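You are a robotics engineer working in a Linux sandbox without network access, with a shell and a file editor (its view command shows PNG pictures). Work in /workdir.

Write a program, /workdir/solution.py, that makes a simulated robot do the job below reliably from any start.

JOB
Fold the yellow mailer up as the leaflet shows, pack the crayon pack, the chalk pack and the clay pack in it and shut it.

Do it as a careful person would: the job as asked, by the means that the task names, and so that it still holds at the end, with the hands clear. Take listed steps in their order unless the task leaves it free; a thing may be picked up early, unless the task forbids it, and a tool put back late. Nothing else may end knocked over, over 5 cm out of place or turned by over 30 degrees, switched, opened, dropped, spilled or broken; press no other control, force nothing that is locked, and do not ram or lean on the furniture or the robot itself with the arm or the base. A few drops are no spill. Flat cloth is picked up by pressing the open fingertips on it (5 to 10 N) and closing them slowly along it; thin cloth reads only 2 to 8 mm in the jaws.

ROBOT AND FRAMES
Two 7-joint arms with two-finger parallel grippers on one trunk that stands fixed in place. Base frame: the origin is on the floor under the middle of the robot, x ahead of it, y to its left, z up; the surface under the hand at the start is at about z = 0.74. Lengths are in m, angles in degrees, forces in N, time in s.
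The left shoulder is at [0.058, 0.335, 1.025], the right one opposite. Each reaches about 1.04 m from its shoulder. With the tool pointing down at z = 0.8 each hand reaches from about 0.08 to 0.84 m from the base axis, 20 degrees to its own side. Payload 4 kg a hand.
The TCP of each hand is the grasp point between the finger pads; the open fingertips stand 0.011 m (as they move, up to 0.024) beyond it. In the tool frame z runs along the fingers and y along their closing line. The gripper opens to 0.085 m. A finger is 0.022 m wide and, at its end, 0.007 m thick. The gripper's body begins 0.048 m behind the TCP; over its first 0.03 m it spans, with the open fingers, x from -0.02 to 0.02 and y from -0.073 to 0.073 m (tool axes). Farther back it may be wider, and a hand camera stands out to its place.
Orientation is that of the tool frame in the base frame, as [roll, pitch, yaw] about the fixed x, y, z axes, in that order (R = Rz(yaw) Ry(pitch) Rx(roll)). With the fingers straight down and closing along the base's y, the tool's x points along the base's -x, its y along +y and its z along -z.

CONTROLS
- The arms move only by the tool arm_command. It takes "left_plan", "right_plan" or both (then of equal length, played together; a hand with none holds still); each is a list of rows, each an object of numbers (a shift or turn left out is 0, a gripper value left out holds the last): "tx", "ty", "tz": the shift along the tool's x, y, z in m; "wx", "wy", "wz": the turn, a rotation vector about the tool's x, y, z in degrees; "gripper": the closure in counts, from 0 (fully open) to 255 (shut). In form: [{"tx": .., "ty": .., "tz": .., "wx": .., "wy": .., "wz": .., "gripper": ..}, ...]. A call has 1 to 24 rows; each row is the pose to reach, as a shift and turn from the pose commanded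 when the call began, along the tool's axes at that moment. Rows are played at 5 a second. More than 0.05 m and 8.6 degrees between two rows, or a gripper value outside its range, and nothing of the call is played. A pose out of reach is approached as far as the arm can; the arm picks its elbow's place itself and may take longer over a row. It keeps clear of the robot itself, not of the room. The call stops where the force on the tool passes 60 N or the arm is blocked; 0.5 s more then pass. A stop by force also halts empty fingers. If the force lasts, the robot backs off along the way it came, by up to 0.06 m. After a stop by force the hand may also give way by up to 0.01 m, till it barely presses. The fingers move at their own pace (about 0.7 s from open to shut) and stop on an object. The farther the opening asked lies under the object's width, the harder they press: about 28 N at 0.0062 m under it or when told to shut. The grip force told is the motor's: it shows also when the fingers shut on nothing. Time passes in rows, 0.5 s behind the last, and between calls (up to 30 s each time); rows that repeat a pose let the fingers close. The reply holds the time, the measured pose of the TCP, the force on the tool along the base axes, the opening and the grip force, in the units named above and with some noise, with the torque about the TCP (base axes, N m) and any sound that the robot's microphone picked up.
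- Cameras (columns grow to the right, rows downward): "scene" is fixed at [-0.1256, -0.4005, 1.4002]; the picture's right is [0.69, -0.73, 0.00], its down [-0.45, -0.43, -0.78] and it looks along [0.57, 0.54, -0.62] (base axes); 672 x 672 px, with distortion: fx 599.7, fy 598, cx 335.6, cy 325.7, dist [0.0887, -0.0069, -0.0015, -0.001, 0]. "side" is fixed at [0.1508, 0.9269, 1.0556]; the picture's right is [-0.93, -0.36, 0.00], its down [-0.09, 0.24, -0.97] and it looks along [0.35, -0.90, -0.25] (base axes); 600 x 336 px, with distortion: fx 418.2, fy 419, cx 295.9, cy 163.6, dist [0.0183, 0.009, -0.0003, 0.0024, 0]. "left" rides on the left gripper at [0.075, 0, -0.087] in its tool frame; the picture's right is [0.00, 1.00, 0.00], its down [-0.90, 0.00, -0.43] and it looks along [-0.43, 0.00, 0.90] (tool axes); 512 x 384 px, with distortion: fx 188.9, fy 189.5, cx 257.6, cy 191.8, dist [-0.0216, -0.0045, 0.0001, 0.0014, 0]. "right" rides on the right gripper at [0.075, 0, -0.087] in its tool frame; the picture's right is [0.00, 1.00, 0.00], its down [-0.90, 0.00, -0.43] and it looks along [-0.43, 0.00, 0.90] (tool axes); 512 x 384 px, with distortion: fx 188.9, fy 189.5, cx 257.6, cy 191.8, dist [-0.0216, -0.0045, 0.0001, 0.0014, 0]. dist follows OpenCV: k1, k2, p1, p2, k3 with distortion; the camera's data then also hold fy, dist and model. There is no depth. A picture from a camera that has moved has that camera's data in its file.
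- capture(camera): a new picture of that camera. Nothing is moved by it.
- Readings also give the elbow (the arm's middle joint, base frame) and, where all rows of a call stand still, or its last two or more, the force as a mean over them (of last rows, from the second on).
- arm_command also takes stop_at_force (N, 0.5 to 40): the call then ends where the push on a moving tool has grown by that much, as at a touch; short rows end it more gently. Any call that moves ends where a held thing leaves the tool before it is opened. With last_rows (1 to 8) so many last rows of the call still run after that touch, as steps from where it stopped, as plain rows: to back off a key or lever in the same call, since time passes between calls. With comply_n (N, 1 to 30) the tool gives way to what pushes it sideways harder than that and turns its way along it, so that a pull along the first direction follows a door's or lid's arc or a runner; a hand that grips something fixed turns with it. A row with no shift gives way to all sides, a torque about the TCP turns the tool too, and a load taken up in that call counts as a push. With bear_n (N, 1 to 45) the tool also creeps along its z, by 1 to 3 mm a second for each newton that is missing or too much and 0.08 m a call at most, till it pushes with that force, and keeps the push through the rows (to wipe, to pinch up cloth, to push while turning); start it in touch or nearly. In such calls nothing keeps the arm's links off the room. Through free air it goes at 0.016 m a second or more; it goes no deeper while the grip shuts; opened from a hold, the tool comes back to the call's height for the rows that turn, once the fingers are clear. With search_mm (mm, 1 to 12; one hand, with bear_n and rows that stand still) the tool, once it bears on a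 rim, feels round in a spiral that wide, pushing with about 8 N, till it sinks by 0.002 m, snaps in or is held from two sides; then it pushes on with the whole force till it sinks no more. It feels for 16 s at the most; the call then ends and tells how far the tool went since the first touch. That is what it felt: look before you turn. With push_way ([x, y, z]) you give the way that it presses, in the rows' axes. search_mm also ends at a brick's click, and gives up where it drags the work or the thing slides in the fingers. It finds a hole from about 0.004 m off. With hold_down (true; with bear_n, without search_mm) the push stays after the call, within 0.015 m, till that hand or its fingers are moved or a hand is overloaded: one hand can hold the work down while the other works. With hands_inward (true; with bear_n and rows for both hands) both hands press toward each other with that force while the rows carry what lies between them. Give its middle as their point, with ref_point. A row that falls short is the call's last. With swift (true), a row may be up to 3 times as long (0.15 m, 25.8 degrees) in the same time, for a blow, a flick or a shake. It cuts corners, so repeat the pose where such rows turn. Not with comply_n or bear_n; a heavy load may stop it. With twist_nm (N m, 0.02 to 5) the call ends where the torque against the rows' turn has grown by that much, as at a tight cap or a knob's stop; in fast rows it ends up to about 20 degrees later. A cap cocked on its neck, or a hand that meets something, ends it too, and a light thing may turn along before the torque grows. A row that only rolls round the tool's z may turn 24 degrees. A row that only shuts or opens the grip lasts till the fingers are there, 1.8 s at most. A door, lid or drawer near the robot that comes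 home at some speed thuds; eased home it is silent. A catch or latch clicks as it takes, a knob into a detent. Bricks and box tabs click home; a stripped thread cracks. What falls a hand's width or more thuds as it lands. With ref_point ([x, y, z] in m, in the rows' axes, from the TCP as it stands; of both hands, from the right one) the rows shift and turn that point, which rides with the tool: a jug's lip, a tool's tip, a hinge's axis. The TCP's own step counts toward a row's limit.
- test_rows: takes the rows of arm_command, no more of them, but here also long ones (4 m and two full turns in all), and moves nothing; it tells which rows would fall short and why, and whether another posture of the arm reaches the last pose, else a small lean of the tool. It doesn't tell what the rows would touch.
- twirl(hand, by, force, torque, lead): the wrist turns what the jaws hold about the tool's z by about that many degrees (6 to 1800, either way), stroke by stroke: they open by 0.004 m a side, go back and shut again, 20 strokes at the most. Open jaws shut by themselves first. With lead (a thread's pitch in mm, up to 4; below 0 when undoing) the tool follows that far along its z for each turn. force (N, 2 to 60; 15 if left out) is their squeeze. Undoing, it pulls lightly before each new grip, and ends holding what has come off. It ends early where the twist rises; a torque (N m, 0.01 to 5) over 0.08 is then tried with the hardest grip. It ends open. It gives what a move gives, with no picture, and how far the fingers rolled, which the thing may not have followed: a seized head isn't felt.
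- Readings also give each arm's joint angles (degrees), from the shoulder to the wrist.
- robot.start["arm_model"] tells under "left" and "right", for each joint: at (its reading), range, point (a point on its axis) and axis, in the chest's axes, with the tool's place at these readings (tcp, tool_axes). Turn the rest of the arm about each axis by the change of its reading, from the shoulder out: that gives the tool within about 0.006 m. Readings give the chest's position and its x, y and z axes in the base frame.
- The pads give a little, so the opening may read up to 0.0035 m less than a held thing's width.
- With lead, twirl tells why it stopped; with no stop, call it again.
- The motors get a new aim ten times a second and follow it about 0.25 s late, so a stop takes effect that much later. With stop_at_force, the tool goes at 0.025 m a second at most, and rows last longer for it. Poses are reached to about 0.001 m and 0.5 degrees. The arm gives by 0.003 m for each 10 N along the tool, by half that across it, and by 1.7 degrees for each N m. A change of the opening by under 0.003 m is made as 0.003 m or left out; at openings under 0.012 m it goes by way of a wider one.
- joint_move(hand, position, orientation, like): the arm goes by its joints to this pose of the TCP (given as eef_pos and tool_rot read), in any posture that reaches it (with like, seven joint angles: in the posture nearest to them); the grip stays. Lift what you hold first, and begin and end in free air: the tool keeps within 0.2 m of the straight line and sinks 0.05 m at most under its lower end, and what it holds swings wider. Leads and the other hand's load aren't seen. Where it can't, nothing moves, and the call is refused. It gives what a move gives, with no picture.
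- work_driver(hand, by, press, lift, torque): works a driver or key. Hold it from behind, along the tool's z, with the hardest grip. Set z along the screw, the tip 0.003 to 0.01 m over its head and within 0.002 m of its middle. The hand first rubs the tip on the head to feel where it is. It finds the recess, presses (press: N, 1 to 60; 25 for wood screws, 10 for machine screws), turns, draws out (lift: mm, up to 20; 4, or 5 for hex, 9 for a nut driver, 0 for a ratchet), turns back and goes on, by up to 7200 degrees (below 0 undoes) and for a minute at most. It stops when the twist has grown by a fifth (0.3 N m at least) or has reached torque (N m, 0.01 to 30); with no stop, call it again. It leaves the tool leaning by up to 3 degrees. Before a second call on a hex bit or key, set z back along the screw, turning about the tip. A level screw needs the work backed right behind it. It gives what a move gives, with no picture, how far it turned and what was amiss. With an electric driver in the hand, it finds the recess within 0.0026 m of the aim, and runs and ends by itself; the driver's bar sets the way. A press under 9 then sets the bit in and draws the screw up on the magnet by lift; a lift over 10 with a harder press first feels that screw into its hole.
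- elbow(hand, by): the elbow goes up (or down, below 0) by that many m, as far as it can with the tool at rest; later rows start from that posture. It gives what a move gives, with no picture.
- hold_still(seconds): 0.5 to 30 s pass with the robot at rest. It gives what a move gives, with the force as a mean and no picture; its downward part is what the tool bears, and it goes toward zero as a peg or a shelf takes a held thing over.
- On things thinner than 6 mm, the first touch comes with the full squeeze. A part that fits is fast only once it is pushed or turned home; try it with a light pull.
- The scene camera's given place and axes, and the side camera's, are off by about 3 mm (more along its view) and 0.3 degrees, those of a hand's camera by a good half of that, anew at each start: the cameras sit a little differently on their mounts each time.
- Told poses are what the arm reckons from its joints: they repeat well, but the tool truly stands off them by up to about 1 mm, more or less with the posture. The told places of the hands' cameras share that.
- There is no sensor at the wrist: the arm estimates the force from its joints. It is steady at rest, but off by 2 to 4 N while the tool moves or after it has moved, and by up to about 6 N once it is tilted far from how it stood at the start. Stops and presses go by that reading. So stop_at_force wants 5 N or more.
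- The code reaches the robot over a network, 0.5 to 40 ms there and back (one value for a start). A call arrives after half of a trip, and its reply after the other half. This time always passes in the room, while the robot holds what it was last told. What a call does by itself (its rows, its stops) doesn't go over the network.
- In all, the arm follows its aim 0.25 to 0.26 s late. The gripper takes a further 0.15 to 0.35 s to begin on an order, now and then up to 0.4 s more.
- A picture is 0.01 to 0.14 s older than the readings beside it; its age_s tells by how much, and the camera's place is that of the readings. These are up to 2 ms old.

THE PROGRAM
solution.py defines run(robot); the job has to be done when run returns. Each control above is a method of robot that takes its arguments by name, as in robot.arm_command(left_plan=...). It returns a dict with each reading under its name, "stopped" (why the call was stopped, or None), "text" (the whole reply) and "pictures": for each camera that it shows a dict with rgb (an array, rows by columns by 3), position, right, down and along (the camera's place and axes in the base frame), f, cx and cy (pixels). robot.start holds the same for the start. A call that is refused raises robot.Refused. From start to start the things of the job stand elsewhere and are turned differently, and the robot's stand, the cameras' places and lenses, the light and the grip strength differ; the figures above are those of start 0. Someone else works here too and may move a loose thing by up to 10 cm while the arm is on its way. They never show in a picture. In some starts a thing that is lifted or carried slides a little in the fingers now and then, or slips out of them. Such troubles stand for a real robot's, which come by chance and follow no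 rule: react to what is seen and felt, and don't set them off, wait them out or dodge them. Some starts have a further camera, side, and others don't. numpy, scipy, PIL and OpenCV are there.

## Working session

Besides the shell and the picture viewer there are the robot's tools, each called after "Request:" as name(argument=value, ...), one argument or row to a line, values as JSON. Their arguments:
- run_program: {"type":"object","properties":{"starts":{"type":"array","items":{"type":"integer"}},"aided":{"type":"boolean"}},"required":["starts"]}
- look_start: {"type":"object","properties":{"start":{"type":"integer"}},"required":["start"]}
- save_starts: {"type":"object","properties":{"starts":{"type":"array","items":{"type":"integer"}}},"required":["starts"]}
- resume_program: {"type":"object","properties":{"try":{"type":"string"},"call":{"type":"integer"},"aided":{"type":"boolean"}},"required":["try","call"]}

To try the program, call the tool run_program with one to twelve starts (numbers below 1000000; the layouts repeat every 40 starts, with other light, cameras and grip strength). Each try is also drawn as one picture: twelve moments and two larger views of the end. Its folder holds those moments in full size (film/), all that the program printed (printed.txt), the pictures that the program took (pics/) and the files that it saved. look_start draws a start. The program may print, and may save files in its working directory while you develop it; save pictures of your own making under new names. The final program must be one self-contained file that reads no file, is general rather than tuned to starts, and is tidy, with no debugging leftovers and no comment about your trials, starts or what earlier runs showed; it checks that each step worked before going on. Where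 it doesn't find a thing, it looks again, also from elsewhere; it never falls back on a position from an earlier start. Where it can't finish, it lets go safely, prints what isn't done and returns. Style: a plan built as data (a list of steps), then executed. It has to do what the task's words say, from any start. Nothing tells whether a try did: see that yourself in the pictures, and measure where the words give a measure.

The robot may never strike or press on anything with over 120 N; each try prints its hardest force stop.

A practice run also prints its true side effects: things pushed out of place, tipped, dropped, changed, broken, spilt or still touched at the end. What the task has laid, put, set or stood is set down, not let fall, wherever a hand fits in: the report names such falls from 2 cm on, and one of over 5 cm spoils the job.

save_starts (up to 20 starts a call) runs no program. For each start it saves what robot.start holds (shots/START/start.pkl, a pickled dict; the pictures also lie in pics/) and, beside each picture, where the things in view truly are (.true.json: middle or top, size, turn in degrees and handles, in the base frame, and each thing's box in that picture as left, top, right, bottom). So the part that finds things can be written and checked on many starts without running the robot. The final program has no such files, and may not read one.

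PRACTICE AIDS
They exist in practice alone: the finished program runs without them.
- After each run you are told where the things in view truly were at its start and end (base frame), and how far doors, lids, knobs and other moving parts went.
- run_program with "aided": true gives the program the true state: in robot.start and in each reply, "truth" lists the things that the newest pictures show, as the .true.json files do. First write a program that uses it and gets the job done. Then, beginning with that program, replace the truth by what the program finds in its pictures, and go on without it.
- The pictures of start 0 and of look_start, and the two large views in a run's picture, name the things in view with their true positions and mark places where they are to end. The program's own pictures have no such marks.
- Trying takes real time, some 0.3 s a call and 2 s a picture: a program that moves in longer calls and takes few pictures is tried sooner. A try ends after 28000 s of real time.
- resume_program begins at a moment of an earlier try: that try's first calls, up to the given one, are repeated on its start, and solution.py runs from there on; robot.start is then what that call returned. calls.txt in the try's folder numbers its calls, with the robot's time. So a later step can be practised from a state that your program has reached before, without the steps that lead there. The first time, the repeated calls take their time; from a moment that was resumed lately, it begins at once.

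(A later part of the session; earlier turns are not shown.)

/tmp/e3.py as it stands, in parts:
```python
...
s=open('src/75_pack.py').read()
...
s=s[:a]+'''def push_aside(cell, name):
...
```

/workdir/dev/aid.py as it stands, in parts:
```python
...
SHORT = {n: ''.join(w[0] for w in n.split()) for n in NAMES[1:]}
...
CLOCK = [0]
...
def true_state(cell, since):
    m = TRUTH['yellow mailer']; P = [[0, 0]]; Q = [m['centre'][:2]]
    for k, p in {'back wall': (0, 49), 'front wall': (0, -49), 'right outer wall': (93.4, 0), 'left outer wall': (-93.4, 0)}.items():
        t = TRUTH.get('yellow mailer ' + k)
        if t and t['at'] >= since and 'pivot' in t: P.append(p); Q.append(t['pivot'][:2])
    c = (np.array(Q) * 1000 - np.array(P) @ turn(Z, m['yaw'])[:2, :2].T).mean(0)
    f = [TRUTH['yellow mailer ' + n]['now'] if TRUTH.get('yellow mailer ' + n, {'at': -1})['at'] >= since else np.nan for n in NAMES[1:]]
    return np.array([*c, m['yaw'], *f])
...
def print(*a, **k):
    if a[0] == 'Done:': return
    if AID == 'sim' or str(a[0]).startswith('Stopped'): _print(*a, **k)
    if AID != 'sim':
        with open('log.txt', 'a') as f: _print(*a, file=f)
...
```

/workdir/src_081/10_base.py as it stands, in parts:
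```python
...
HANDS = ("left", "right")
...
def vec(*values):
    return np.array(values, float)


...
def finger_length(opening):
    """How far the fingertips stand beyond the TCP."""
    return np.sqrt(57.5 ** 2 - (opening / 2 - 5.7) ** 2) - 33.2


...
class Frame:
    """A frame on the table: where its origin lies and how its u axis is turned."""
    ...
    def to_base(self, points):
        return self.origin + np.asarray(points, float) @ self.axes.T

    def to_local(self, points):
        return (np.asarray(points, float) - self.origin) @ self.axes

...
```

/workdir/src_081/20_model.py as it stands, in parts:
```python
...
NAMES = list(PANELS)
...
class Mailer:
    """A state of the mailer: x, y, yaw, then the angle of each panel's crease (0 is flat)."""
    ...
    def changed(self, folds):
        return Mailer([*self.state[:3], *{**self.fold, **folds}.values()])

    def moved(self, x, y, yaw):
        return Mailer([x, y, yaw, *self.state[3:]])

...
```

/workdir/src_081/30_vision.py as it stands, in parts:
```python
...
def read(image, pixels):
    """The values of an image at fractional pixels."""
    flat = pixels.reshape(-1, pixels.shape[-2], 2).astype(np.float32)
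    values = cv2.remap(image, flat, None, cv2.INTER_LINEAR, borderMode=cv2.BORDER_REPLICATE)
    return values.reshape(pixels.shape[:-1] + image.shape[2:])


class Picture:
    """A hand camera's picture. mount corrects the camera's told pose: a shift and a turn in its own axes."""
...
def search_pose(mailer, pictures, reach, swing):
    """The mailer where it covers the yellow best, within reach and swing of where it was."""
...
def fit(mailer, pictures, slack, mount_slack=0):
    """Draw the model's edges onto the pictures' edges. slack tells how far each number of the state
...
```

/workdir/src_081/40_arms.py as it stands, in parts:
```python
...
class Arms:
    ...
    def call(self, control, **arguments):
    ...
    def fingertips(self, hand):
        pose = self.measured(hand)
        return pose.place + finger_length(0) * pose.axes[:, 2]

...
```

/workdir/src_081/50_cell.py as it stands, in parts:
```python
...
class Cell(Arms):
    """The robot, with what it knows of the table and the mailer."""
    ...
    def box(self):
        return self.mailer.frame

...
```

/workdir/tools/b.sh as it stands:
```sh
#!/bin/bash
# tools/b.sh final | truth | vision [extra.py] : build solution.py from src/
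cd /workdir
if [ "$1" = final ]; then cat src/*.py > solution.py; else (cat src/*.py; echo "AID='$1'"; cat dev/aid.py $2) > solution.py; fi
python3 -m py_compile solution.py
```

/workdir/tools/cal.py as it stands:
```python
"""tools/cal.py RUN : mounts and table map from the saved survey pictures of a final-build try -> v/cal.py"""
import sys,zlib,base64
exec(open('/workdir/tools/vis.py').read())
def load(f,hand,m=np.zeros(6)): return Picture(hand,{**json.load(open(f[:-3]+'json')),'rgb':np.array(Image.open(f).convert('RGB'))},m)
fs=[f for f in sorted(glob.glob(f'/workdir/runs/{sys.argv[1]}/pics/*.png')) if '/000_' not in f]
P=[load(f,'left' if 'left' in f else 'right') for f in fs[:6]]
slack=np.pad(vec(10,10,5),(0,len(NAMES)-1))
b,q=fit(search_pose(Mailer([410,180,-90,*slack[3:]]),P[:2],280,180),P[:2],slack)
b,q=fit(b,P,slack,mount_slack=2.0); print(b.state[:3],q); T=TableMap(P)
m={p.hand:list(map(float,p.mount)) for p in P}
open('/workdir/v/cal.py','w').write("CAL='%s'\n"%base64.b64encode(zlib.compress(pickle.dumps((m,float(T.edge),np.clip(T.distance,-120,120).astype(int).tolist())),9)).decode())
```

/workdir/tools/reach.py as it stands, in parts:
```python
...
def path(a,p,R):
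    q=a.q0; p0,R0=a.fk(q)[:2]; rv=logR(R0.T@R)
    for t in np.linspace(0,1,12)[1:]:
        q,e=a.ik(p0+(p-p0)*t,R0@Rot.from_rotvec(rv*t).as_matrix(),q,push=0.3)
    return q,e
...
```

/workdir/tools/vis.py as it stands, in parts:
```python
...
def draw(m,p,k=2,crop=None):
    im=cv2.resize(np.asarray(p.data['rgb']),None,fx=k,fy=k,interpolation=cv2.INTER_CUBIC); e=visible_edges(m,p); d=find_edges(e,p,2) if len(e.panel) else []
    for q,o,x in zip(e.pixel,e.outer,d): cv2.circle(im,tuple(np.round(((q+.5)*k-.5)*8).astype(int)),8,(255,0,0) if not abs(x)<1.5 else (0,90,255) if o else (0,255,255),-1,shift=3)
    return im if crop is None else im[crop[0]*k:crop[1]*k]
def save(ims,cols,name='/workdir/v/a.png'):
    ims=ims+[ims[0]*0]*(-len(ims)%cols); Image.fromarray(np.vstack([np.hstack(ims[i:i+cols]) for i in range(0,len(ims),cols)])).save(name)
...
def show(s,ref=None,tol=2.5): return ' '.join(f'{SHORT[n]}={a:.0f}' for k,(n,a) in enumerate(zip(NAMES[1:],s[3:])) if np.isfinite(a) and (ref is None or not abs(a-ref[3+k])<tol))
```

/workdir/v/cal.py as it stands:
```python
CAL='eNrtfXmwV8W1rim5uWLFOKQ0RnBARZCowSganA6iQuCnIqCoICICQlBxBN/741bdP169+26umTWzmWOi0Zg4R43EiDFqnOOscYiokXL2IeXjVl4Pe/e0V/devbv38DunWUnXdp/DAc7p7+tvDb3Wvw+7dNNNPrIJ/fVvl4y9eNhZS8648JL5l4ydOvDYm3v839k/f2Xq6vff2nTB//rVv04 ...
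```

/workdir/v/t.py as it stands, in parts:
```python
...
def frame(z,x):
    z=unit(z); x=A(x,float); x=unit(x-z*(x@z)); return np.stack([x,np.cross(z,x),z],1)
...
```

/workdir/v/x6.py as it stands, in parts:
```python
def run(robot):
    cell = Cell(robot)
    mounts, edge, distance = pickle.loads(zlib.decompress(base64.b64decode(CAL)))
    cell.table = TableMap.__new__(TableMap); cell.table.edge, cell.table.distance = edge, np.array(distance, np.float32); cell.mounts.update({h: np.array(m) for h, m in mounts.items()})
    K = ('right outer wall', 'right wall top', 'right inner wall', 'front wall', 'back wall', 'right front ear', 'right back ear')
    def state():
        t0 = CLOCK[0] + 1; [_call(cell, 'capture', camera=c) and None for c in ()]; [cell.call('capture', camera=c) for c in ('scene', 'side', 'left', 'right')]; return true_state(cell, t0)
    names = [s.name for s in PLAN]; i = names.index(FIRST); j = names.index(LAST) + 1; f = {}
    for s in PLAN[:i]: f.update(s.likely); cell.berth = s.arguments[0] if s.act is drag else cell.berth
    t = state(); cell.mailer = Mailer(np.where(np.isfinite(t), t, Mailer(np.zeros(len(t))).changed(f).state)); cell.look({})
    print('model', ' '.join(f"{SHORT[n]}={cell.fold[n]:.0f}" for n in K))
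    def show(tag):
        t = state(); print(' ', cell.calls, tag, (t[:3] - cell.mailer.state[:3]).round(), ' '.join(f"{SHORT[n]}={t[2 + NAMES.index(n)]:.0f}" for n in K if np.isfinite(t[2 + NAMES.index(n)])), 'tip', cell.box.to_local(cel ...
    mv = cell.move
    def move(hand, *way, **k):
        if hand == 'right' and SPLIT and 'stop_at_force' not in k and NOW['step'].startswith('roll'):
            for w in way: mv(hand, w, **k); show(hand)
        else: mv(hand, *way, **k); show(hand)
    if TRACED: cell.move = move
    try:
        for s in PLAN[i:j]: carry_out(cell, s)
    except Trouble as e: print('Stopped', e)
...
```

Request:
resume_program(
  try="081_start222",
  call=253,
  aided=true,
)

```text
start 222: the program crashed; ended at 374 s after 4 calls; force stops 0; side effects: kit box left front ear is still touched; kit box left back ear is still touched; picture: runs/085_start222/film.png
truly, at the start (base frame, m): yellow mailer middle [0.34, 0.169, 0.741], turned -105.0 degrees; crayon pack middle [0.317, -0.165, 0.753], turned -71.0 degrees; yellow mailer inside top [0.344, 0.168, 0.743], turned -105.0 degrees; chalk pack middle [0.395, -0.144, 0.753], turned -80.0 degrees; clay pack middle [0.472, -0.123, 0.753], turned -72.0 degrees; art goods tray middle [0.395, -0.144, 0.747], turned -75.0 degrees; yellow mailer back wall middle [0.416, 0.148, 0.741], turned to -0.0 degrees (shut 90.0, open 0.0); yellow mailer lid middle [0.49, 0.128, 0.741], turned to -0.0 degrees (shut 90.0, open 0.0); green plug middle [0.477, -0.327, 0.746], turned -90.0 degrees; yellow mailer left back ear middle [0.444, 0.256, 0.741], turned to 0.0 degrees (shut 90.0, open 0.0); yellow mailer left lid wing middle [0.518, 0.228, 0.741], turned to 0.0 degrees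 (shut 90.0, open 0.0); yellow mailer right lid wing middle [0.462, 0.028, 0.741], turned to 0.0 degrees (shut 90.0, open 0.0); yellow mailer right back ear middle [0.385, 0.042, 0.741], turned to 0.0 degrees (shut 90.0, open 0.0); green plug middle [0.477, -0.353, 0.746], turned -90.0 degrees; green lead middle [0.591, -0.34, 0.743]; yellow mailer tuck flap middle [0.561, 0.108, 0.741], turned to -0.0 degrees (shut 90.0, open 0.0)
truly, at the end (base frame, m): yellow mailer middle [0.429, 0.242, 0.741], turned -111.0 degrees; crayon pack middle [0.317, -0.165, 0.753], turned -71.0 degrees; yellow mailer inside top [0.433, 0.241, 0.743], turned -111.0 degrees; chalk pack middle [0.395, -0.144, 0.753], turned -80.0 degrees; clay pack middle [0.472, -0.123, 0.753], turned -72.0 degrees; yellow mailer left front ear middle [0.422, 0.329, 0.772], turned to 122.7 degrees (shut 90.0, open 0.0); yellow mailer left back ear middle [0.484, 0.31, 0.769], turned to 109.8 degrees (shut 90.0, open 0.0); yellow mailer left outer wall middle [0.472, 0.357, 0.742], turned to 0.1 degrees (shut 90.0, open 0.0); yellow mailer front wall middle [0.378, 0.262, 0.77], turned to 78.7 degrees (shut 90.0, open 0.0); yellow mailer left wall top middle [0.484, 0.388, 0.742], turned to 0.7 degrees (shut 90.0, open 0.0); yellow mailer back wall middle [0.474, 0.225, 0.771], turned to 92.2 degrees (shut 90.0, open 0.0); yellow mailer left lid wing middle [0.507, 0.323, 0.848], turned to 0.1 degrees (shut 90.0, open 0.0); yellow mailer left inner wall middle [0.495, 0.416, 0.753], turned to 22.7 degrees (shut 90.0, open 0.0); yellow mailer lid middle [0.471, 0.227, 0.848], turned to 0.6 degrees (shut 90.0, open 0.0); yellow mailer right back ear middle [0.422, 0.149, 0.769], turned to 91.1 degrees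 (shut 90.0, open 0.0); yellow mailer right front ear middle [0.364, 0.166, 0.773], turned to 78.4 degrees (shut 90.0, open 0.0)
truly, parts that move: yellow mailer back wall turns from 90 (shut) to 0 (open) degrees: -0 at the start, -0 to 92.2 on the way, 92.2 at the end; yellow mailer lid turns from 90 (shut) to 0 (open) degrees: -0 at the start, -0 to 0.6 on the way, 0.6 at the end; yellow mailer left back ear turns from 90 (shut) to 0 (open) degrees: 0 at the start, 0 to 109.8 on the way, 109.8 at the end; yellow mailer left lid wing turns from 90 (shut) to 0 (open) degrees: 0 at the start, 0 to 0.1 on the way, 0.1 at the end; yellow mailer right lid wing turns from 90 (shut) to 0 (open) degrees: 0 at the start, 0 to 1.5 on the way, 1.5 at the end; yellow mailer right back ear turns from 90 (shut) to 0 (open) degrees: 0 at the start, 0 to 91.1 on the way, 91.1 at the end; yellow mailer tuck flap turns from 90 (shut) to 0 (open) degrees: -0 at the start, -0 to 20.3 on the way, 20.3 at the end; yellow mailer right inner wall turns from 90 (shut) to 0 (open) degrees: 4.6 at the start, 4.6 to 4.6 on the way, 4.6 at the end
Traceback (most recent call last):
  File "solution.py", line 1636, in run
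    print(t[:3], ' '.join(f"{SHORT[n]}={a:.0f}" for n, a in zip(NAMES[1:], t[3:]) if np.isfinite(a)), *[cell.box.to_local(cell.fingertips(h)).round() for h in HANDS])
    ~~~~~^^^^^^^^^^^^^^^^^^^^^^^^^^^^^^^^^^^^^^^^^^^^^^^^^^^^^^^^^^^^^^^^^^^^^^^^^^^^^^^^^^^^^^^^^^^^^^^^^^^^^^^^^^^^^^^^^^^^^^^^^^^^^^^^^^^^^^^^^^^^^^^^^^^^^^^^^^^^^
  File "solution.py", line 1602, in print
    if a[0] == 'Done:': return
       ^^^^^^^^^^^^^^^
ValueError: The truth value of an array with more than one element is ambiguous. Use a.any() or a.all()
```

```bash
cd /workdir && cat runs/085_start222/log.txt | cut -c1-200
```

```text
time: 374.0
left_eef_pos: [0.4497, 0.311, 0.7695]
left_tool_rot: [179.9, 10.7, 174.9]
left_ft_force: [-2.3, 1.0, 7.7]
left_ft_torque: [0.02, -0.15, 0.05]
left_opening: 0.0032
left_gripper_force: 22.6
left_joint angles: [-34.9, 49.6, -55.0, 126.6, 82.9, 38.8, 104.9]
left_elbow: [0.315, 0.5181, 1.3009]
right_eef_pos: [0.4074, 0.0755, 1.0537]
right_tool_rot: [-179.9, -0.1, 175.0]
right_ft_force: [0.9, 0.6, 0.8]
right_ft_torque: [0.14, 0.21, -0.06]
right_opening: 0.0
right_gripper_force: 16.6
right_joint angles: [75.1, 37.7, 54.2, 63.3, 150.3, -92.2, -33.7]
right_elbow: [0.1351, -0.0799, 1.3551]
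left joints allow a turn about the tool's z of: [70.0, -360.0]
chest position: [-0.0001, 0.0001, 1.0248]
chest axes: [[1.0, 0.0, 0.0001], [0.0, 1.0, 0.0], [-0.0001, 0.0, 1.0]]
```

```bash
cd /workdir && cat > v/x8.py <<'E'
def run(robot):
    cell = Cell(robot); print('', *[l for l in robot.start.get('text').split('\n') if l.startswith('left') and 'joint' not in l and 'elbow' not in l])
    t0 = CLOCK[0] + 1; [cell.call('capture', camera=c) for c in ('scene', 'side', 'left', 'right')]; t = true_state(cell, t0); cell.mailer = Mailer(np.nan_to_num(t))
    print('', t[:3], ' '.join(f"{SHORT[n]}={a:.0f}" for n, a in zip(NAMES[1:], t[3:]) if np.isfinite(a)), *[cell.box.to_local(cell.fingertips(h)).round(1) for h in HANDS])
E
tools/b.sh vision v/x8.py
```

```text
(no output)
```

Request:
resume_program(
  try="081_start222",
  call=250,
  aided=true,
)

```text
start 222: the program ran to its end; ended at 370 s after 4 calls; force stops 0; side effects: kit box left front ear is still touched; kit box left back ear is still touched; picture: runs/086_start222/film.png
truly, at the start (base frame, m): yellow mailer middle [0.34, 0.169, 0.741], turned -105.0 degrees; crayon pack middle [0.317, -0.165, 0.753], turned -71.0 degrees; yellow mailer inside top [0.344, 0.168, 0.743], turned -105.0 degrees; chalk pack middle [0.395, -0.144, 0.753], turned -80.0 degrees; clay pack middle [0.472, -0.123, 0.753], turned -72.0 degrees; art goods tray middle [0.395, -0.144, 0.747], turned -75.0 degrees; yellow mailer back wall middle [0.416, 0.148, 0.741], turned to -0.0 degrees (shut 90.0, open 0.0); yellow mailer lid middle [0.49, 0.128, 0.741], turned to -0.0 degrees (shut 90.0, open 0.0); green plug middle [0.477, -0.327, 0.746], turned -90.0 degrees; yellow mailer left back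 ear middle [0.444, 0.256, 0.741], turned to 0.0 degrees (shut 90.0, open 0.0); yellow mailer left lid wing middle [0.518, 0.228, 0.741], turned to 0.0 degrees (shut 90.0, open 0.0); yellow mailer right lid wing middle [0.462, 0.028, 0.741], turned to 0.0 degrees (shut 90.0, open 0.0); yellow mailer right back ear middle [0.385, 0.042, 0.741], turned to 0.0 degrees (shut 90.0, open 0.0); green plug middle [0.477, -0.353, 0.746], turned -90.0 degrees; green lead middle [0.591, -0.34, 0.743]; yellow mailer tuck flap middle [0.561, 0.108, 0.741], turned to -0.0 degrees (shut 90.0, open 0.0)
truly, at the end (base frame, m): yellow mailer middle [0.443, 0.223, 0.741], turned -95.0 degrees; crayon pack middle [0.317, -0.165, 0.753], turned -71.0 degrees; yellow mailer inside top [0.447, 0.222, 0.743], turned -95.0 degrees; chalk pack middle [0.395, -0.144, 0.753], turned -80.0 degrees; clay pack middle [0.472, -0.123, 0.753], turned -72.0 degrees; yellow mailer left front ear middle [0.414, 0.314, 0.775], turned to 93.2 degrees (shut 90.0, open 0.0); yellow mailer left back ear middle [0.49, 0.308, 0.775], turned to 90.7 degrees (shut 90.0, open 0.0); yellow mailer left outer wall middle [0.454, 0.345, 0.742], turned to 0.0 degrees (shut 90.0, open 0.0); yellow mailer left wall top middle [0.457, 0.378, 0.742], turned to 0.7 degrees (shut 90.0, open 0.0); yellow mailer left inner wall middle [0.46, 0.407, 0.753], turned to 22.7 degrees (shut 90.0, open 0.0); yellow mailer left lid wing middle [0.537, 0.318, 0.842], turned to 0.1 degrees (shut 90.0, open 0.0); yellow mailer front wall middle [0.385, 0.228, 0.769], turned to 71.7 degrees (shut 90.0, open 0.0); yellow mailer back wall middle [0.502, 0.217, 0.769], turned to 70.2 degrees (shut 90.0, open 0.0); yellow mailer lid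 middle [0.527, 0.215, 0.842], turned to 0.6 degrees (shut 90.0, open 0.0); yellow mailer right back ear middle [0.473, 0.13, 0.775], turned to 91.1 degrees (shut 90.0, open 0.0); yellow mailer tuck flap middle [0.542, 0.214, 0.912], turned to 20.3 degrees (shut 90.0, open 0.0)
truly, parts that move: yellow mailer back wall turns from 90 (shut) to 0 (open) degrees: -0 at the start, -0 to 70.3 on the way, 70.2 at the end; yellow mailer lid turns from 90 (shut) to 0 (open) degrees: -0 at the start, -0 to 0.6 on the way, 0.6 at the end; yellow mailer left back ear turns from 90 (shut) to 0 (open) degrees: 0 at the start, 0 to 94 on the way, 90.7 at the end; yellow mailer left lid wing turns from 90 (shut) to 0 (open) degrees: 0 at the start, 0 to 0.1 on the way, 0.1 at the end; yellow mailer right lid wing turns from 90 (shut) to 0 (open) degrees: 0 at the start, 0 to 1.5 on the way, 1.5 at the end; yellow mailer right back ear turns from 90 (shut) to 0 (open) degrees: 0 at the start, 0 to 91.1 on the way, 91.1 at the end; yellow mailer tuck flap turns from 90 (shut) to 0 (open) degrees: -0 at the start, -0 to 20.3 on the way, 20.3 at the end; yellow mailer right inner wall turns from 90 (shut) to 0 (open) degrees: 4.6 at the start, 4.6 to 4.6 on the way, 4.6 at the end
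```

Request:
resume_program(
  try="081_start222",
  call=251,
  aided=true,
)

```text
start 222: the program ran to its end; ended at 372 s after 4 calls; force stops 0; side effects: kit box left front ear is still touched; kit box left back ear is still touched; picture: runs/087_start222/film.png
truly, at the start (base frame, m): yellow mailer middle [0.34, 0.169, 0.741], turned -105.0 degrees; crayon pack middle [0.317, -0.165, 0.753], turned -71.0 degrees; yellow mailer inside top [0.344, 0.168, 0.743], turned -105.0 degrees; chalk pack middle [0.395, -0.144, 0.753], turned -80.0 degrees; clay pack middle [0.472, -0.123, 0.753], turned -72.0 degrees; art goods tray middle [0.395, -0.144, 0.747], turned -75.0 degrees; yellow mailer back wall middle [0.416, 0.148, 0.741], turned to -0.0 degrees (shut 90.0, open 0.0); yellow mailer lid middle [0.49, 0.128, 0.741], turned to -0.0 degrees (shut 90.0, open 0.0); green plug middle [0.477, -0.327, 0.746], turned -90.0 degrees; yellow mailer left back ear middle [0.444, 0.256, 0.741], turned to 0.0 degrees (shut 90.0, open 0.0); yellow mailer left lid wing middle [0.518, 0.228, 0.741], turned to 0.0 degrees (shut 90.0, open 0.0); yellow mailer right lid wing middle [0.462, 0.028, 0.741], turned to 0.0 degrees (shut 90.0, open 0.0); yellow mailer right back ear middle [0.385, 0.042, 0.741], turned to 0.0 degrees (shut 90.0, open 0.0); green plug middle [0.477, -0.353, 0.746], turned -90.0 degrees; green lead middle [0.591, -0.34, 0.743]; yellow mailer tuck flap middle [0.561, 0.108, 0.741], turned to -0.0 degrees (shut 90.0, open 0.0)
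truly, at the end (base frame, m): yellow mailer middle [0.443, 0.223, 0.742], turned -95.0 degrees; crayon pack middle [0.317, -0.165, 0.753], turned -71.0 degrees; yellow mailer inside top [0.447, 0.222, 0.743], turned -95.0 degrees; chalk pack middle [0.395, -0.144, 0.753], turned -80.0 degrees; clay pack middle [0.472, -0.123, 0.753], turned -72.0 degrees; yellow mailer left front ear middle [0.415, 0.313, 0.775], turned to 96.0 degrees (shut 90.0, open 0.0); yellow mailer left back ear middle [0.489, 0.307, 0.775], turned to 93.5 degrees (shut 90.0, open 0.0); yellow mailer left outer wall middle [0.455, 0.345, 0.742], turned to 0.0 degrees (shut 90.0, open 0.0); yellow mailer left wall top middle [0.458, 0.378, 0.742], turned to 0.7 degrees (shut 90.0, open 0.0); yellow mailer left inner wall middle [0.461, 0.407, 0.753], turned to 22.7 degrees (shut 90.0, open 0.0); yellow mailer left lid wing middle [0.535, 0.318, 0.842], turned to 0.1 degrees (shut 90.0, open 0.0); yellow mailer front wall middle [0.386, 0.228, 0.769], turned to 72.8 degrees (shut 90.0, open 0.0); yellow mailer back wall middle [0.502, 0.217, 0.77], turned to 71.2 degrees (shut 90.0, open 0.0); yellow mailer lid middle [0.526, 0.215, 0.842], turned to 0.6 degrees (shut 90.0, open 0.0); yellow mailer right back ear middle [0.473, 0.13, 0.775], turned to 91.1 degrees (shut 90.0, open 0.0); yellow mailer tuck flap middle [0.54, 0.214, 0.913], turned to 20.3 degrees (shut 90.0, open 0.0)
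truly, parts that move: yellow mailer back wall turns from 90 (shut) to 0 (open) degrees: -0 at the start, -0 to 71.2 on the way, 71.2 at the end; yellow mailer lid turns from 90 (shut) to 0 (open) degrees: -0 at the start, -0 to 0.6 on the way, 0.6 at the end; yellow mailer left back ear turns from 90 (shut) to 0 (open) degrees: 0 at the start, 0 to 94 on the way, 93.5 at the end; yellow mailer left lid wing turns from 90 (shut) to 0 (open) degrees: 0 at the start, 0 to 0.1 on the way, 0.1 at the end; yellow mailer right lid wing turns from 90 (shut) to 0 (open) degrees: 0 at the start, 0 to 1.5 on the way, 1.5 at the end; yellow mailer right back ear turns from 90 (shut) to 0 (open) degrees: 0 at the start, 0 to 91.1 on the way, 91.1 at the end; yellow mailer tuck flap turns from 90 (shut) to 0 (open) degrees: -0 at the start, -0 to 20.3 on the way, 20.3 at the end; yellow mailer right inner wall turns from 90 (shut) to 0 (open) degrees: 4.6 at the start, 4.6 to 4.6 on the way, 4.6 at the end
```

```bash
cd /workdir && cat runs/086_start222/log.txt runs/087_start222/log.txt | cut -c1-300; ls runs/086_start222/pics runs/085_start222/pics | tail -30
```

```text
 left_eef_pos: [0.4496, 0.3116, 0.7855] left_tool_rot: [179.9, 10.3, 174.9] left_ft_force: [-0.4, -0.1, 1.6] left_mean force: [-0.54, -0.11, 1.69] left_ft_torque: [0.07, -0.01, 0.14] left_opening: 0.0029 left_gripper_force: 22.7
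 [443.2 222.5 -95. ] fw=72 bw=70 lid=1 tuck=20 rbe=91 lfe=93 lbe=91 llw=0 low=0 lwt=1 liw=23 [-89.4   2.9  21.9] [150.3 -23.2 289.3]
 left_eef_pos: [0.4492, 0.3095, 0.7846] left_tool_rot: [179.9, 10.9, 174.8] left_ft_force: [-6.6, -0.8, 22.1] left_ft_torque: [-0.07, -0.03, 0.19] left_opening: 0.0032 left_gripper_force: 22.6
 [443.5 222.5 -95. ] fw=73 bw=71 lid=1 tuck=20 rbe=91 lfe=96 lbe=94 llw=0 low=0 lwt=1 liw=23 [-87.2   2.7  21. ] [149.8 -23.3 289.8]
runs/085_start222/pics:
296_scene.json
296_scene.png
297_side.json
297_side.png
298_left.json
298_left.png
299_right.json
299_right.png

runs/086_start222/pics:
292_scene.json
292_scene.png
293_side.json
293_side.png
294_left.json
294_left.png
295_right.json
295_right.png
```

```bash
cd /workdir && sed -n 80,220p src/30_vision.py; cat > v/g.py <<'E'
exec(open('/workdir/tools/vis.py').read())
import zlib,base64
exec(open('/workdir/v/cal.py').read()); mounts=pickle.loads(zlib.decompress(base64.b64decode(CAL)))[0]
def load(f,hand): return Picture(hand,{**json.load(open(f[:-3]+'json')),'rgb':np.array(Image.open(f).convert('RGB'))},mounts[hand])
m=Mailer([444.3,221.8,-95]+[0]*16).changed({'front wall':88,'back wall':88,'tuck flap':20,'right outer wall':47,'right wall top':50,'right inner wall':22,'left inner wall':22,**{f'{a} {b} ear':90 for a in HANDS for b in ('front','back')}})
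ims=[]
fs=sorted(glob.glob('/workdir/runs/084_start222/pics/*_right.png'))
for f in [fs[16],fs[17],'/workdir/runs/085_start222/pics/299_right.png']:
    p=load(f,'right'); slack=np.pad(vec(10,10,5),(0,16),constant_values=3)
    t=time.time(); r,q=fit(m,[p],slack); s=search_pose(m,[p],20,6); print(f[-14:],r.state[:3]-m.state[:3],q,s.state[:3]-m.state[:3],time.time()-t); ims.append(draw(m,p,2)[150:600,400:1000])
save(ims,3)
E
python3 v/g.py
```

```text
    def slide(place, yaw, reach):
        for step in (20, 6, 2):
            shifts = np.array(list(product(*[step * np.arange(-(reach // step), reach // step + 1)] * 2, [0])))
            placed = Frame(*place, yaw).to_base(points) + shifts[:, None]
            score = sum(read(vote, picture.project(placed)).sum(1) for vote, picture in zip(votes, pictures))
            place, reach = place + shifts[score.argmax(), :2], min(reach, step)
        return mailer.moved(*place, yaw)

    for step in (6, 2):
        x, y, yaw = mailer.state[:3]
        mailer = max((slide(vec(x, y), yaw + more, reach) for more in np.arange(-swing, swing + 1, step)),
                     key=lambda candidate: overlap(candidate, pictures))
        reach, swing = 12, 4
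    return mailer


Edges = namedtuple("Edges", "panel point pixel normal outer")


def visible_edges(mailer, picture):
    """The edge points that a picture should show: outer ones, where yellow ends, and inner ones,
    where the card's dark cut face stands before other panels."""
    middle = mailer.place(EDGE_PANEL, EDGE_POINT)
    sight = unit(middle - picture.eye)
    distance = np.linalg.norm(middle - picture.eye, axis=1)
    pixel_size = distance / picture.data["f"]
    out, face = mailer.carry(EDGE_PANEL, EDGE_OUT), mailer.axes[EDGE_PANEL, :, 2]
    across = unit(np.cross(np.cross(face, out), sight))
    across *= np.where((across * out).sum(1) < 0, -1, 1)[:, None]
    offset = across * pixel_size[:, None]
    others = EDGE_PANEL != np.arange(len(NAMES))[:, None]
    before = [np.where(others, mailer.meets(picture.eye, middle + k * offset), np.inf).min(0) for k in (-2, 0)]
    unhidden = np.minimum(*before) > 1 - 6 / distance
    inside, near, far = (np.isfinite(mailer.meets(picture.eye, middle + k * offset)).any(0) for k in (-3.5, 2.5, 5))
    outer = inside & ~near & ~far
    inner = inside & near & far & EDGE_CUT & (-2 * HALF_CARD * (sight * out).sum(1) > 0.75 * pixel_size)
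    point = EDGE_POINT - np.outer(outer * HALF_CARD * np.sign((sight * face).sum(1)), Z)
    pixel = picture.project(mailer.place(EDGE_PANEL, point))
    tangent = unit(picture.project(middle + np.cross(face, out)) - picture.project(middle))
    normal = tangent[:, ::-1] * (1, -1)
    normal *= np.sign((normal * (picture.project(middle + offset) - picture.project(middle))).sum(1))[:, None]
    keep = unhidden & (outer | inner) & (read(picture.clear, pixel) > 0.99)
    return Edges(EDGE_PANEL[keep], point[keep], pixel[keep], normal[keep], outer[keep])


def find_edges(edges, picture, reach):
    """How many pixels along its normal each edge really lies; NaN where it isn't found."""
    steps = np.arange(-reach - 2, reach + 2.1, 0.5)
    line = edges.pixel[:, None] + steps[:, None] * edges.normal[:, None]
    yellow, dark = read(picture.yellow, line), read(picture.dark_line, line)
    inside, outside = yellow[:, :-6], yellow[:, 6:]
    drop = (inside - outside) * (inside > CARD_YELLOW) * (outside < CARD_YELLOW)
    strength = np.where(edges.outer[:, None], drop / 0.1, dark[:, 3:-3] / 0.15)
    strength *= read(picture.clear, line)[:, 3:-3] > 0.5
    middle = steps[3:-3]
    peak = (strength * np.exp(-0.3 * (middle / reach) ** 2)).argmax(1)
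    weight = np.maximum(strength - 0.5 * strength.max(1, keepdims=True), 0) * (np.abs(middle - middle[peak, None]) < 2)
    found = strength[np.arange(len(peak)), peak] > 1
    return np.where(found, (weight * middle).sum(1) / np.maximum(weight.sum(1), 1e-9), np.nan)


def fit(mailer, pictures, slack, mount_slack=0):
    """Draw the model's edges onto the pictures' edges. slack tells how far each number of the state
    may be off, mount_slack the same for the cameras' mounts, which are then corrected too.
    Returns the mailer and the share of its outer edges that lie where the pictures show them."""
    size = len(mailer.state)
    mounts = {picture.hand: picture.mount for picture in pictures}
    slack = np.concatenate([slack, *[mount_slack * vec(1, 1, 1, 0.1, 0.1, 0.1)] * len(mounts)])
    free = np.flatnonzero(slack)
    first = np.concatenate([mailer.state, *mounts.values()])

    def adopt(numbers):
        for picture in pictures:
            picture.remount(numbers[size:].reshape(-1, 6)[list(mounts).index(picture.hand)])
        return Mailer(numbers[:size])

    def along_normals(numbers):
        model = adopt(numbers)
        return np.concatenate([(picture.project(model.place(e.panel, e.point)) * e.normal).sum(1)
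                               for picture, e in zip(pictures, edges)])

    numbers = first.copy()
    for reach in (7, 5, 3, 2, 2):
        mailer = adopt(numbers)
        edges = [visible_edges(mailer, picture) for picture in pictures]
        seen = [(e, picture) for e, picture in zip(edges, pictures) if len(e.panel)]
        if not seen:
            return mailer, 0.0
        miss = np.concatenate([find_edges(e, picture, reach) for e, picture in seen])
        found, now = np.isfinite(miss), along_normals(numbers)
        slopes = np.stack([(along_normals(numbers + 0.1 * np.eye(len(first))[k]) - now) / 0.1 for k in free], 1)[found]
        left, prior = miss[found], np.diag(slack[free] ** -2.0)
        for scale in (reach, reach / 2, reach / 3):
            weighted = slopes.T * (0.5 / (1 + (left / scale) ** 2) ** 2)
            change = np.linalg.solve(weighted @ slopes + prior,
                                     weighted @ miss[found] + prior @ (first - numbers)[free])
            left = miss[found] - slopes @ change
        numbers[free] += change
    outer = np.concatenate([e.outer for e in edges])
    return adopt(numbers), (np.abs(left[outer[found]]) < 1.5).sum() / max(outer.sum(), 40)


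/348_right.png [-1.32 -0.05  0.32] 0.5815899581589958 [ 8. 12.  8.] 0.1132974624633789
/353_right.png [-8.55 -0.4   1.01] 0.4769736842105263 [24.  4. -2.] 0.10856270790100098
/299_right.png [-16.39  13.81  -9.04] 0.16828478964401294 [-12.  40. -10.] 0.13002514839172363
```

View /workdir/v/a.png

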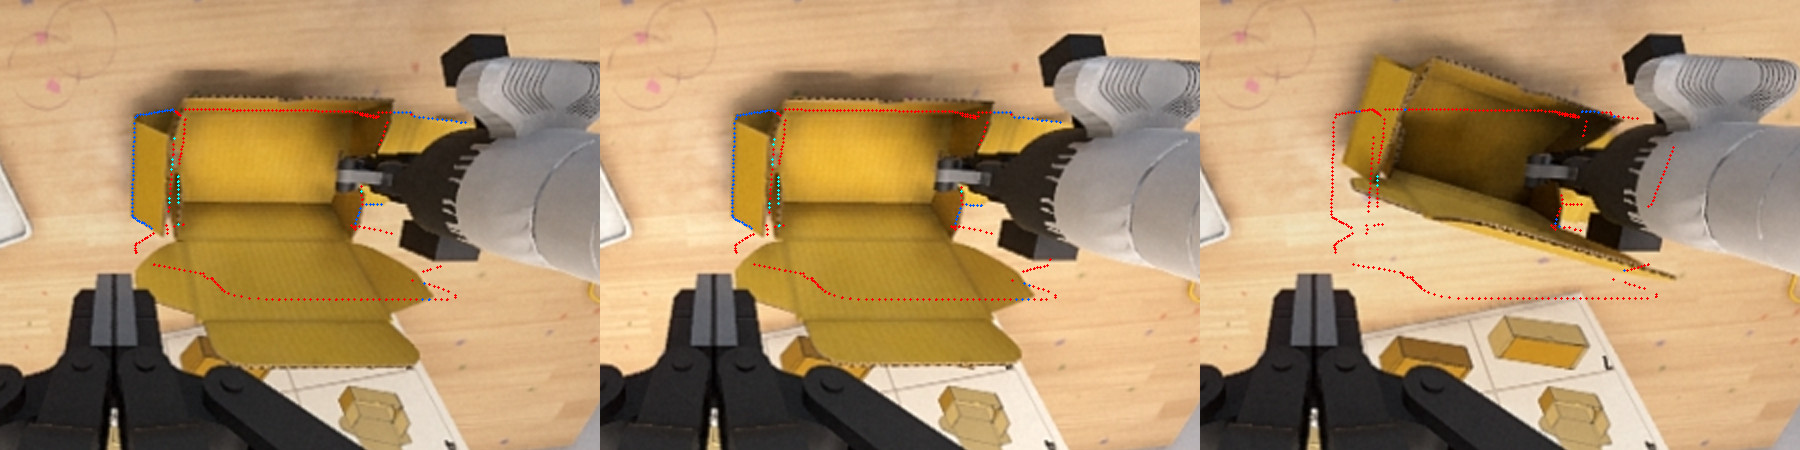

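```bash
cd /workdir && cat > v/pb.py <<'E'
exec(open('/workdir/tools/vis.py').read())
import os
R=[]
for d in sorted(glob.glob('/workdir/runs/06[2-8]_*')+glob.glob('/workdir/runs/07*')):
    if not os.path.exists(d+'/trace.pkl') or not os.path.exists(d+'/log.pkl'): continue
    T=pickle.load(open(d+'/trace.pkl','rb')); L=[e for e in pickle.load(open(d+'/log.pkl','rb'))[0] if e['kind']=='look']
    P=[t for t in T if 'pinch_ears' in t['who']]
    if len(P)<3: continue
    t=P[2]; e=[e for e in L if e['calls']<t['n']][-1]
    if e['true'] is None: continue
    pl,ax,op=t['pose']['left']; tip=pl+finger_length(0)*ax[:,2]
    a=Frame(*e['true'][:3]).to_local(tip); b=Frame(*t['box'][:3]).to_local(tip)
    tr=dict(zip(NAMES[1:],e['true'][3:])); se=dict(zip(NAMES[1:],t['box'][3:]))
    print(d[14:],a.round(1),b.round(1),*[f"{SHORT[n]}={tr[n]:.0f}/{se[n]:.0f}" for n in ('front wall','back wall','right outer wall','right wall top','right inner wall','right front ear')],'grip',round(t['grip']['left']),'Fz',[round(p['force']['left'][2]) for p in P[3:8]]); R.append([*a,*b])
print(np.mean(R,0),np.std(R,0))
E
python3 v/pb.py
```

```text
062_start26 [-91.   -0.3  20.9] [-90.1  -0.   20.9] fw=70/71 bw=nan/71 row=47/47 rwt=62/49 riw=3/18 rfe=93/87 grip 28 Fz [18, 12, 8]
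062_start28 [-89.3   1.9  20.5] [-89.9   1.   20.5] fw=70/69 bw=nan/71 row=47/47 rwt=60/48 riw=3/17 rfe=88/86 grip 18 Fz [13, 10, 8]
062_start4 [-88.3   1.7  20. ] [-88.8   0.7  20. ] fw=70/70 bw=nan/70 row=46/47 rwt=56/49 riw=10/17 rfe=93/88 grip 31 Fz [20, 16, 12]
062_start5 [-90.8  -0.   20.7] [-90.9   0.4  20.7] fw=71/71 bw=nan/72 row=47/45 rwt=51/54 riw=24/23 rfe=93/89 grip 39 Fz [20, 19, 13]
063_start41 [-89.4   1.4  21.1] [-89.3   0.8  21.1] fw=72/72 bw=nan/71 row=47/47 rwt=56/49 riw=13/21 rfe=73/88 grip 24 Fz [15, 13, 10]
063_start43 [-88.5   2.6  21.1] [-89.    1.8  21.1] fw=72/72 bw=nan/70 row=46/47 rwt=58/47 riw=9/21 rfe=73/87 grip 31 Fz [22, 18, 13]
063_start46 [-91.9  -0.7  20.4] [-91.3   0.5  20.4] fw=73/74 bw=nan/71 row=46/46 rwt=54/50 riw=18/22 rfe=92/87 grip 36 Fz [19, 18, 14]
063_start47 [-91.    1.7  21.7] [-91.    1.1  21.7] fw=71/71 bw=nan/72 row=46/47 rwt=59/46 riw=5/19 rfe=89/90 grip 25 Fz [16, 12, 9]
063_start49 [-89.2   1.8  20.3] [-89.8  -0.3  20.3] fw=70/70 bw=nan/70 row=47/46 rwt=56/49 riw=11/20 rfe=93/86 grip 37 Fz [19, 28, 16, 18]
063_start50 [-90.1   0.9  21. ] [-90.3   0.6  21. ] fw=72/72 bw=nan/71 row=47/46 rwt=58/51 riw=8/16 rfe=78/87 grip 26 Fz [16, 14, 11]
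063_start51 [-90.2   2.4  20.6] [-90.    1.9  20.6] fw=72/71 bw=nan/71 row=46/46 rwt=56/48 riw=12/20 rfe=73/89 grip 29 Fz [20, 15, 11]
063_start52 [-88.5   0.   21. ] [-89.5   0.3  21. ] fw=72/72 bw=nan/70 row=46/46 rwt=55/51 riw=12/16 rfe=92/86 grip 37 Fz [20, 27, 23, 27]
063_start53 [-90.2   2.2  19.8] [-90.7   1.   19.8] fw=71/71 bw=nan/70 row=47/46 rwt=58/51 riw=6/15 rfe=73/89 grip 29 Fz [18, 16, 10]
063_start54 [-90.    0.3  20.7] [-89.3   0.   20.7] fw=70/70 bw=nan/70 row=47/46 rwt=57/50 riw=9/17 rfe=88/88 grip 31 Fz [22, 20, 14]
064_start52 [-88.5  -1.1  21.1] [-89.6  -0.8  21.1] fw=nan/72 bw=nan/70 row=46/46 rwt=55/55 riw=12/12 rfe=92/91 grip 37 Fz [24, 24, 19, 18]
066_start100 [-90.2   0.8  21. ] [-89.6   1.3  21. ] fw=72/72 bw=nan/70 row=47/46 rwt=63/52 riw=2/15 rfe=73/88 grip 37 Fz [21, 25, 16]
066_start107 [-89.7   0.6  20.4] [-89.3   0.4  20.4] fw=71/71 bw=nan/71 row=47/47 rwt=54/52 riw=16/19 rfe=93/87 grip 20 Fz [10, 7, 6]
066_start110 [-89.6   0.4  21. ] [-89.9   1.4  21. ] fw=70/70 bw=nan/69 row=48/48 rwt=60/50 riw=2/14 rfe=73/98 grip 20 Fz [12, 11, 7]
066_start113 [-88.6   1.5  21. ] [-89.   2.  21.] fw=72/72 bw=nan/71 row=47/46 rwt=54/51 riw=18/22 rfe=73/89 grip 29 Fz [21, 18, 16]
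066_start119 [-90.7  -1.9  21.8] [-90.5  -1.8  21.8] fw=71/70 bw=nan/70 row=42/42 rwt=61/58 riw=18/21 rfe=91/86 grip 29 Fz [18, 28, 35, 16, 0]
066_start80 [-89.6  -1.1  20.7] [-90.    0.1  20.7] fw=69/69 bw=nan/70 row=48/48 rwt=61/50 riw=3/15 rfe=90/87 grip 32 Fz [18, 17, 10]
066_start82 [-90.6   1.2  20.9] [-90.3   1.5  20.9] fw=71/71 bw=nan/72 row=48/48 rwt=59/49 riw=5/16 rfe=93/93 grip 16 Fz [10, 9, 6]
066_start84 [-89.2   1.8  21.3] [-90.6   1.7  21.3] fw=72/72 bw=nan/72 row=44/40 rwt=2/55 riw=59/26 rfe=73/88 grip 37 Fz [21, 28, 18, 18, 2]
066_start88 [-90.6   3.   21.2] [-90.7   0.9  21.2] fw=72/72 bw=nan/72 row=47/47 rwt=59/46 riw=5/18 rfe=82/89 grip 33 Fz [22, 19, 14]
066_start95 [-91.3  -1.4  20.3] [-91.2   0.   20.3] fw=69/68 bw=nan/72 row=48/47 rwt=64/47 riw=1/21 rfe=92/94 grip 32 Fz [21, 17, 13]
066_start96 [-90.    0.9  21.2] [-90.2   0.8  21.2] fw=72/72 bw=nan/73 row=46/46 rwt=54/51 riw=18/21 rfe=90/88 grip 36 Fz [23, 22, 16]
066_start97 [-89.6  -0.7  20.9] [-90.1   0.2  20.9] fw=70/70 bw=nan/73 row=47/47 rwt=59/49 riw=6/17 rfe=93/86 grip 22 Fz [16, 12, 13]
067_start119 [-90.9  -0.5  21. ] [-90.6  -0.5  21. ] fw=nan/70 bw=nan/70 row=42/41 rwt=61/61 riw=18/19 rfe=91/91 grip 9 Fz [7, 6, 5]
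068_start101 [-92.1  -0.2  21.3] [-91.6   0.8  21.3] fw=71/71 bw=nan/71 row=47/47 rwt=60/45 riw=4/21 rfe=79/91 grip 38 Fz [20, 19, 13]
068_start102 [-90.3  -0.2  21.4] [-90.2   1.1  21.4] fw=71/71 bw=nan/75 row=46/46 rwt=61/50 riw=4/16 rfe=90/88 grip 27 Fz [19, 15, 12]
068_start103 [-90.6  -0.3  21.5] [-90.5   0.5  21.5] fw=71/71 bw=nan/70 row=46/46 rwt=58/49 riw=8/18 rfe=88/86 grip 16 Fz [10, 8, 7]
068_start104 [-90.4   1.   21.7] [-90.7   0.7  21.7] fw=71/70 bw=nan/71 row=47/47 rwt=63/49 riw=2/19 rfe=88/87 grip 29 Fz [18, 14, 10]
068_start105 [-88.5   0.8  21.6] [-88.4   1.6  21.6] fw=71/71 bw=nan/71 row=47/47 rwt=60/47 riw=4/18 rfe=92/88 grip 36 Fz [22, 23, 16]
068_start107 [-88.8  -0.6  21.1] [-88.8   0.3  21.1] fw=72/72 bw=nan/71 row=47/46 rwt=51/52 riw=26/25 rfe=93/88 grip 20 Fz [10, 9, 8]
068_start110 [-89.2   0.6  20.8] [-89.8   2.   20.8] fw=71/71 bw=nan/72 row=46/47 rwt=61/50 riw=3/14 rfe=73/97 grip 20 Fz [12, 9, 9]
068_start84 [-87.6   1.6  20.5] [-89.9   1.6  20.5] fw=70/70 bw=nan/72 row=47/46 rwt=54/52 riw=16/19 rfe=93/86 grip 37 Fz [24, 32, 22, 21]
068_start98 [-90.    1.4  21.7] [-90.9   1.3  21.7] fw=72/72 bw=nan/71 row=47/47 rwt=60/45 riw=4/19 rfe=73/91 grip 24 Fz [15, 12, 10]
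068_start99 [-88.5   0.8  21.4] [-89.1   0.8  21.4] fw=71/71 bw=nan/70 row=47/47 rwt=57/52 riw=10/17 rfe=93/87 grip 18 Fz [9, 8, 7]
070_start152 [-89.9  -0.   21.4] [-89.9   0.2  21.4] fw=72/71 bw=nan/72 row=47/46 rwt=58/51 riw=8/17 rfe=88/88 grip 34 Fz [22, 28, 28, 18, 2]
070_start154 [-88.8   0.6  21. ] [-89.4  -0.2  21. ] fw=71/71 bw=nan/72 row=46/46 rwt=58/49 riw=9/19 rfe=93/88 grip 31 Fz [20, 17, 12]
071_start101 [-90.9   1.3  21.8] [-90.7   1.1  21.8] fw=72/71 bw=nan/72 row=47/47 rwt=51/51 riw=26/27 rfe=73/91 grip 37 Fz [20, 18, 13]
071_start103 [-89.2  -0.8  21. ] [-89.1   0.5  21. ] fw=71/71 bw=nan/71 row=46/44 rwt=54/51 riw=17/22 rfe=93/86 grip 16 Fz [11, 8, 6]
071_start105 [-90.1  -0.6  21.8] [-89.8   0.8  21.8] fw=72/72 bw=nan/71 row=46/47 rwt=60/50 riw=4/15 rfe=73/90 grip 11 Fz [9, 8, 7]
071_start152 [-89.9   0.3  21.4] [-90.2   0.7  21.4] fw=72/72 bw=nan/72 row=47/47 rwt=54/51 riw=18/23 rfe=92/88 grip 34 Fz [21, 30, 18]
071_start84 [-88.6   0.4  21.3] [-89.9   2.3  21.3] fw=71/70 bw=nan/73 row=46/45 rwt=52/54 riw=24/22 rfe=93/87 grip 37 Fz [22, 29, 21, 16]
071_start98 [-90.3   1.4  21.2] [-90.8   2.   21.2] fw=72/72 bw=nan/71 row=47/47 rwt=62/46 riw=3/19 rfe=73/91 grip 25 Fz [16, 14, 11]
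073_start101 [-90.5   0.7  21.5] [-91.    1.7  21.5] fw=72/72 bw=nan/72 row=46/46 rwt=54/52 riw=16/20 rfe=80/91 grip 13 Fz [7, 6, 6]
073_start105 [-91.6  -0.   19.9] [-91.    0.4  19.9] fw=68/68 bw=nan/70 row=47/47 rwt=62/49 riw=3/16 rfe=88/90 grip 12 Fz [9, 7, 8]
073_start152 [-90.4   0.4  21.8] [-90.8   0.7  21.8] fw=72/72 bw=nan/72 row=47/46 rwt=63/51 riw=2/18 rfe=73/90 grip 11 Fz [8, 8, 9]
073_start84 [-89.5  -0.1  20.6] [-90.5   1.   20.6] fw=71/70 bw=nan/73 row=46/45 rwt=52/54 riw=24/23 rfe=93/88 grip 13 Fz [9, 10, 8]
073_start98 [-89.5  -1.   21.4] [-90.   -0.4  21.4] fw=71/71 bw=nan/71 row=47/47 rwt=60/48 riw=4/16 rfe=93/89 grip 8 Fz [6, 5, 6]
[-89.85   0.53  21.04 -90.08   0.76  21.04] [0.98 1.09 0.49 0.72 0.8  0.49]
```

```bash
cd /workdir && cat > v/pb.py <<'E'
exec(open('/workdir/tools/vis.py').read())
import os
R=[]
for d in sorted(glob.glob('/workdir/runs/06[2-8]_*')+glob.glob('/workdir/runs/07*')):
    if not os.path.exists(d+'/trace.pkl'): continue
    T=pickle.load(open(d+'/trace.pkl','rb'))
    P=[t for t in T if 'pinch_ears' in t['who']]
    if len(P)<4: continue
    def v(t): pl,ax,op=t['pose']['left']; return Frame(*t['box'][:3]).to_local(pl+finger_length(0)*ax[:,2])[1]
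    R.append([v(t) for t in P[:4]])
R=np.array(R); print(R.mean(0),R.std(0)); print(np.corrcoef(R.T)); print((R[:,2]-R[:,1]).std())
E
python3 v/pb.py
```

```text
[0.55 0.67 0.76 1.08] [0.85 0.86 0.8  0.74]
[[1.   0.89 0.86 0.76]
 [0.89 1.   0.92 0.82]
 [0.86 0.92 1.   0.9 ]
 [0.76 0.82 0.9  1.  ]]
0.3468831823211747
```

```bash
cd /workdir && cat > v/g.py <<'E'
exec(open('/workdir/tools/vis.py').read())
import zlib,base64
L=pickle.load(open('/workdir/runs/084_start222/log.pkl','rb'))[0]; looks=[e for e in L if e['kind']=='look']; m=Mailer(looks[1]['seen'])
exec(open('/workdir/v/cal.py').read()); mounts=pickle.loads(zlib.decompress(base64.b64decode(CAL)))[0]
def load(f,hand): return Picture(hand,{**json.load(open(f[:-3]+'json')),'rgb':np.array(Image.open(f).convert('RGB'))},mounts[hand])
m=m.changed({'front wall':87,'back wall':87})
ims=[]
fs=sorted(glob.glob('/workdir/runs/084_start222/pics/*_right.png'))
slack=vec(10,10,5,*[12 if n in ('front wall','back wall') else 0 for n in NAMES[1:]])
for f in [fs[17],fs[18],fs[19],'/workdir/runs/085_start222/pics/299_right.png']:
    p=load(f,'right')
    r,q=fit(m,[p],slack); print(f[-14:],r.state[:3]-m.state[:3],round(q,2),show(r.state,m.state,.1)); ims.append(draw(r,p,2)[150:600,400:1000])
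p=load(fs[19],'right')
for a in (-2,-4,-6,3,6):
    F=Frame(m.frame.x,m.frame.y,m.frame.yaw+a); c=m.frame.to_base([-90,0,0])-F.to_base([-90,0,0]); mm=m.moved(F.x+c[0],F.y+c[1],F.yaw)
    r,q=fit(mm,[p],slack); print(a,r.state[:3]-mm.state[:3],round(q,2),show(r.state,m.state,.1))
for w in (80,83,91,94):
    mm=m.changed({'front wall':w,'back wall':w}); r,q=fit(mm,[p],slack); print(w,r.state[:3]-mm.state[:3],round(q,2),show(r.state,mm.state,.1))
save(ims,2)
E
python3 v/g.py
```

```text
/353_right.png [-0.16  0.77  0.12] 0.6 fw=74 bw=85
/358_right.png [ 1.55  0.38 -0.59] 0.65 fw=82 bw=89
/363_right.png [-0.92  0.65 -0.27] 0.93 fw=80 bw=86
/299_right.png [-9.06 14.86 -9.63] 0.22 fw=77 bw=87
-2 [2.18 0.31 1.73] 0.93 fw=81 bw=86
-4 [ 5.28 -0.11  3.73] 0.94 fw=81 bw=86
-6 [ 8.33 -0.64  5.71] 0.93 fw=81 bw=86
3 [-5.51  0.89 -3.18] 0.94 fw=83 bw=86
6 [-9.8   1.   -6.21] 0.9 fw=89 bw=86
80 [-0.9   0.65 -0.27] 0.94 fw=80 bw=86
83 [-0.82  0.61 -0.2 ] 0.94 fw=83 bw=86
91 [-0.8   0.62 -0.18] 0.94 fw=83 bw=86
94 [-0.41  0.7  -0.22] 0.89 fw=89 bw=86
```

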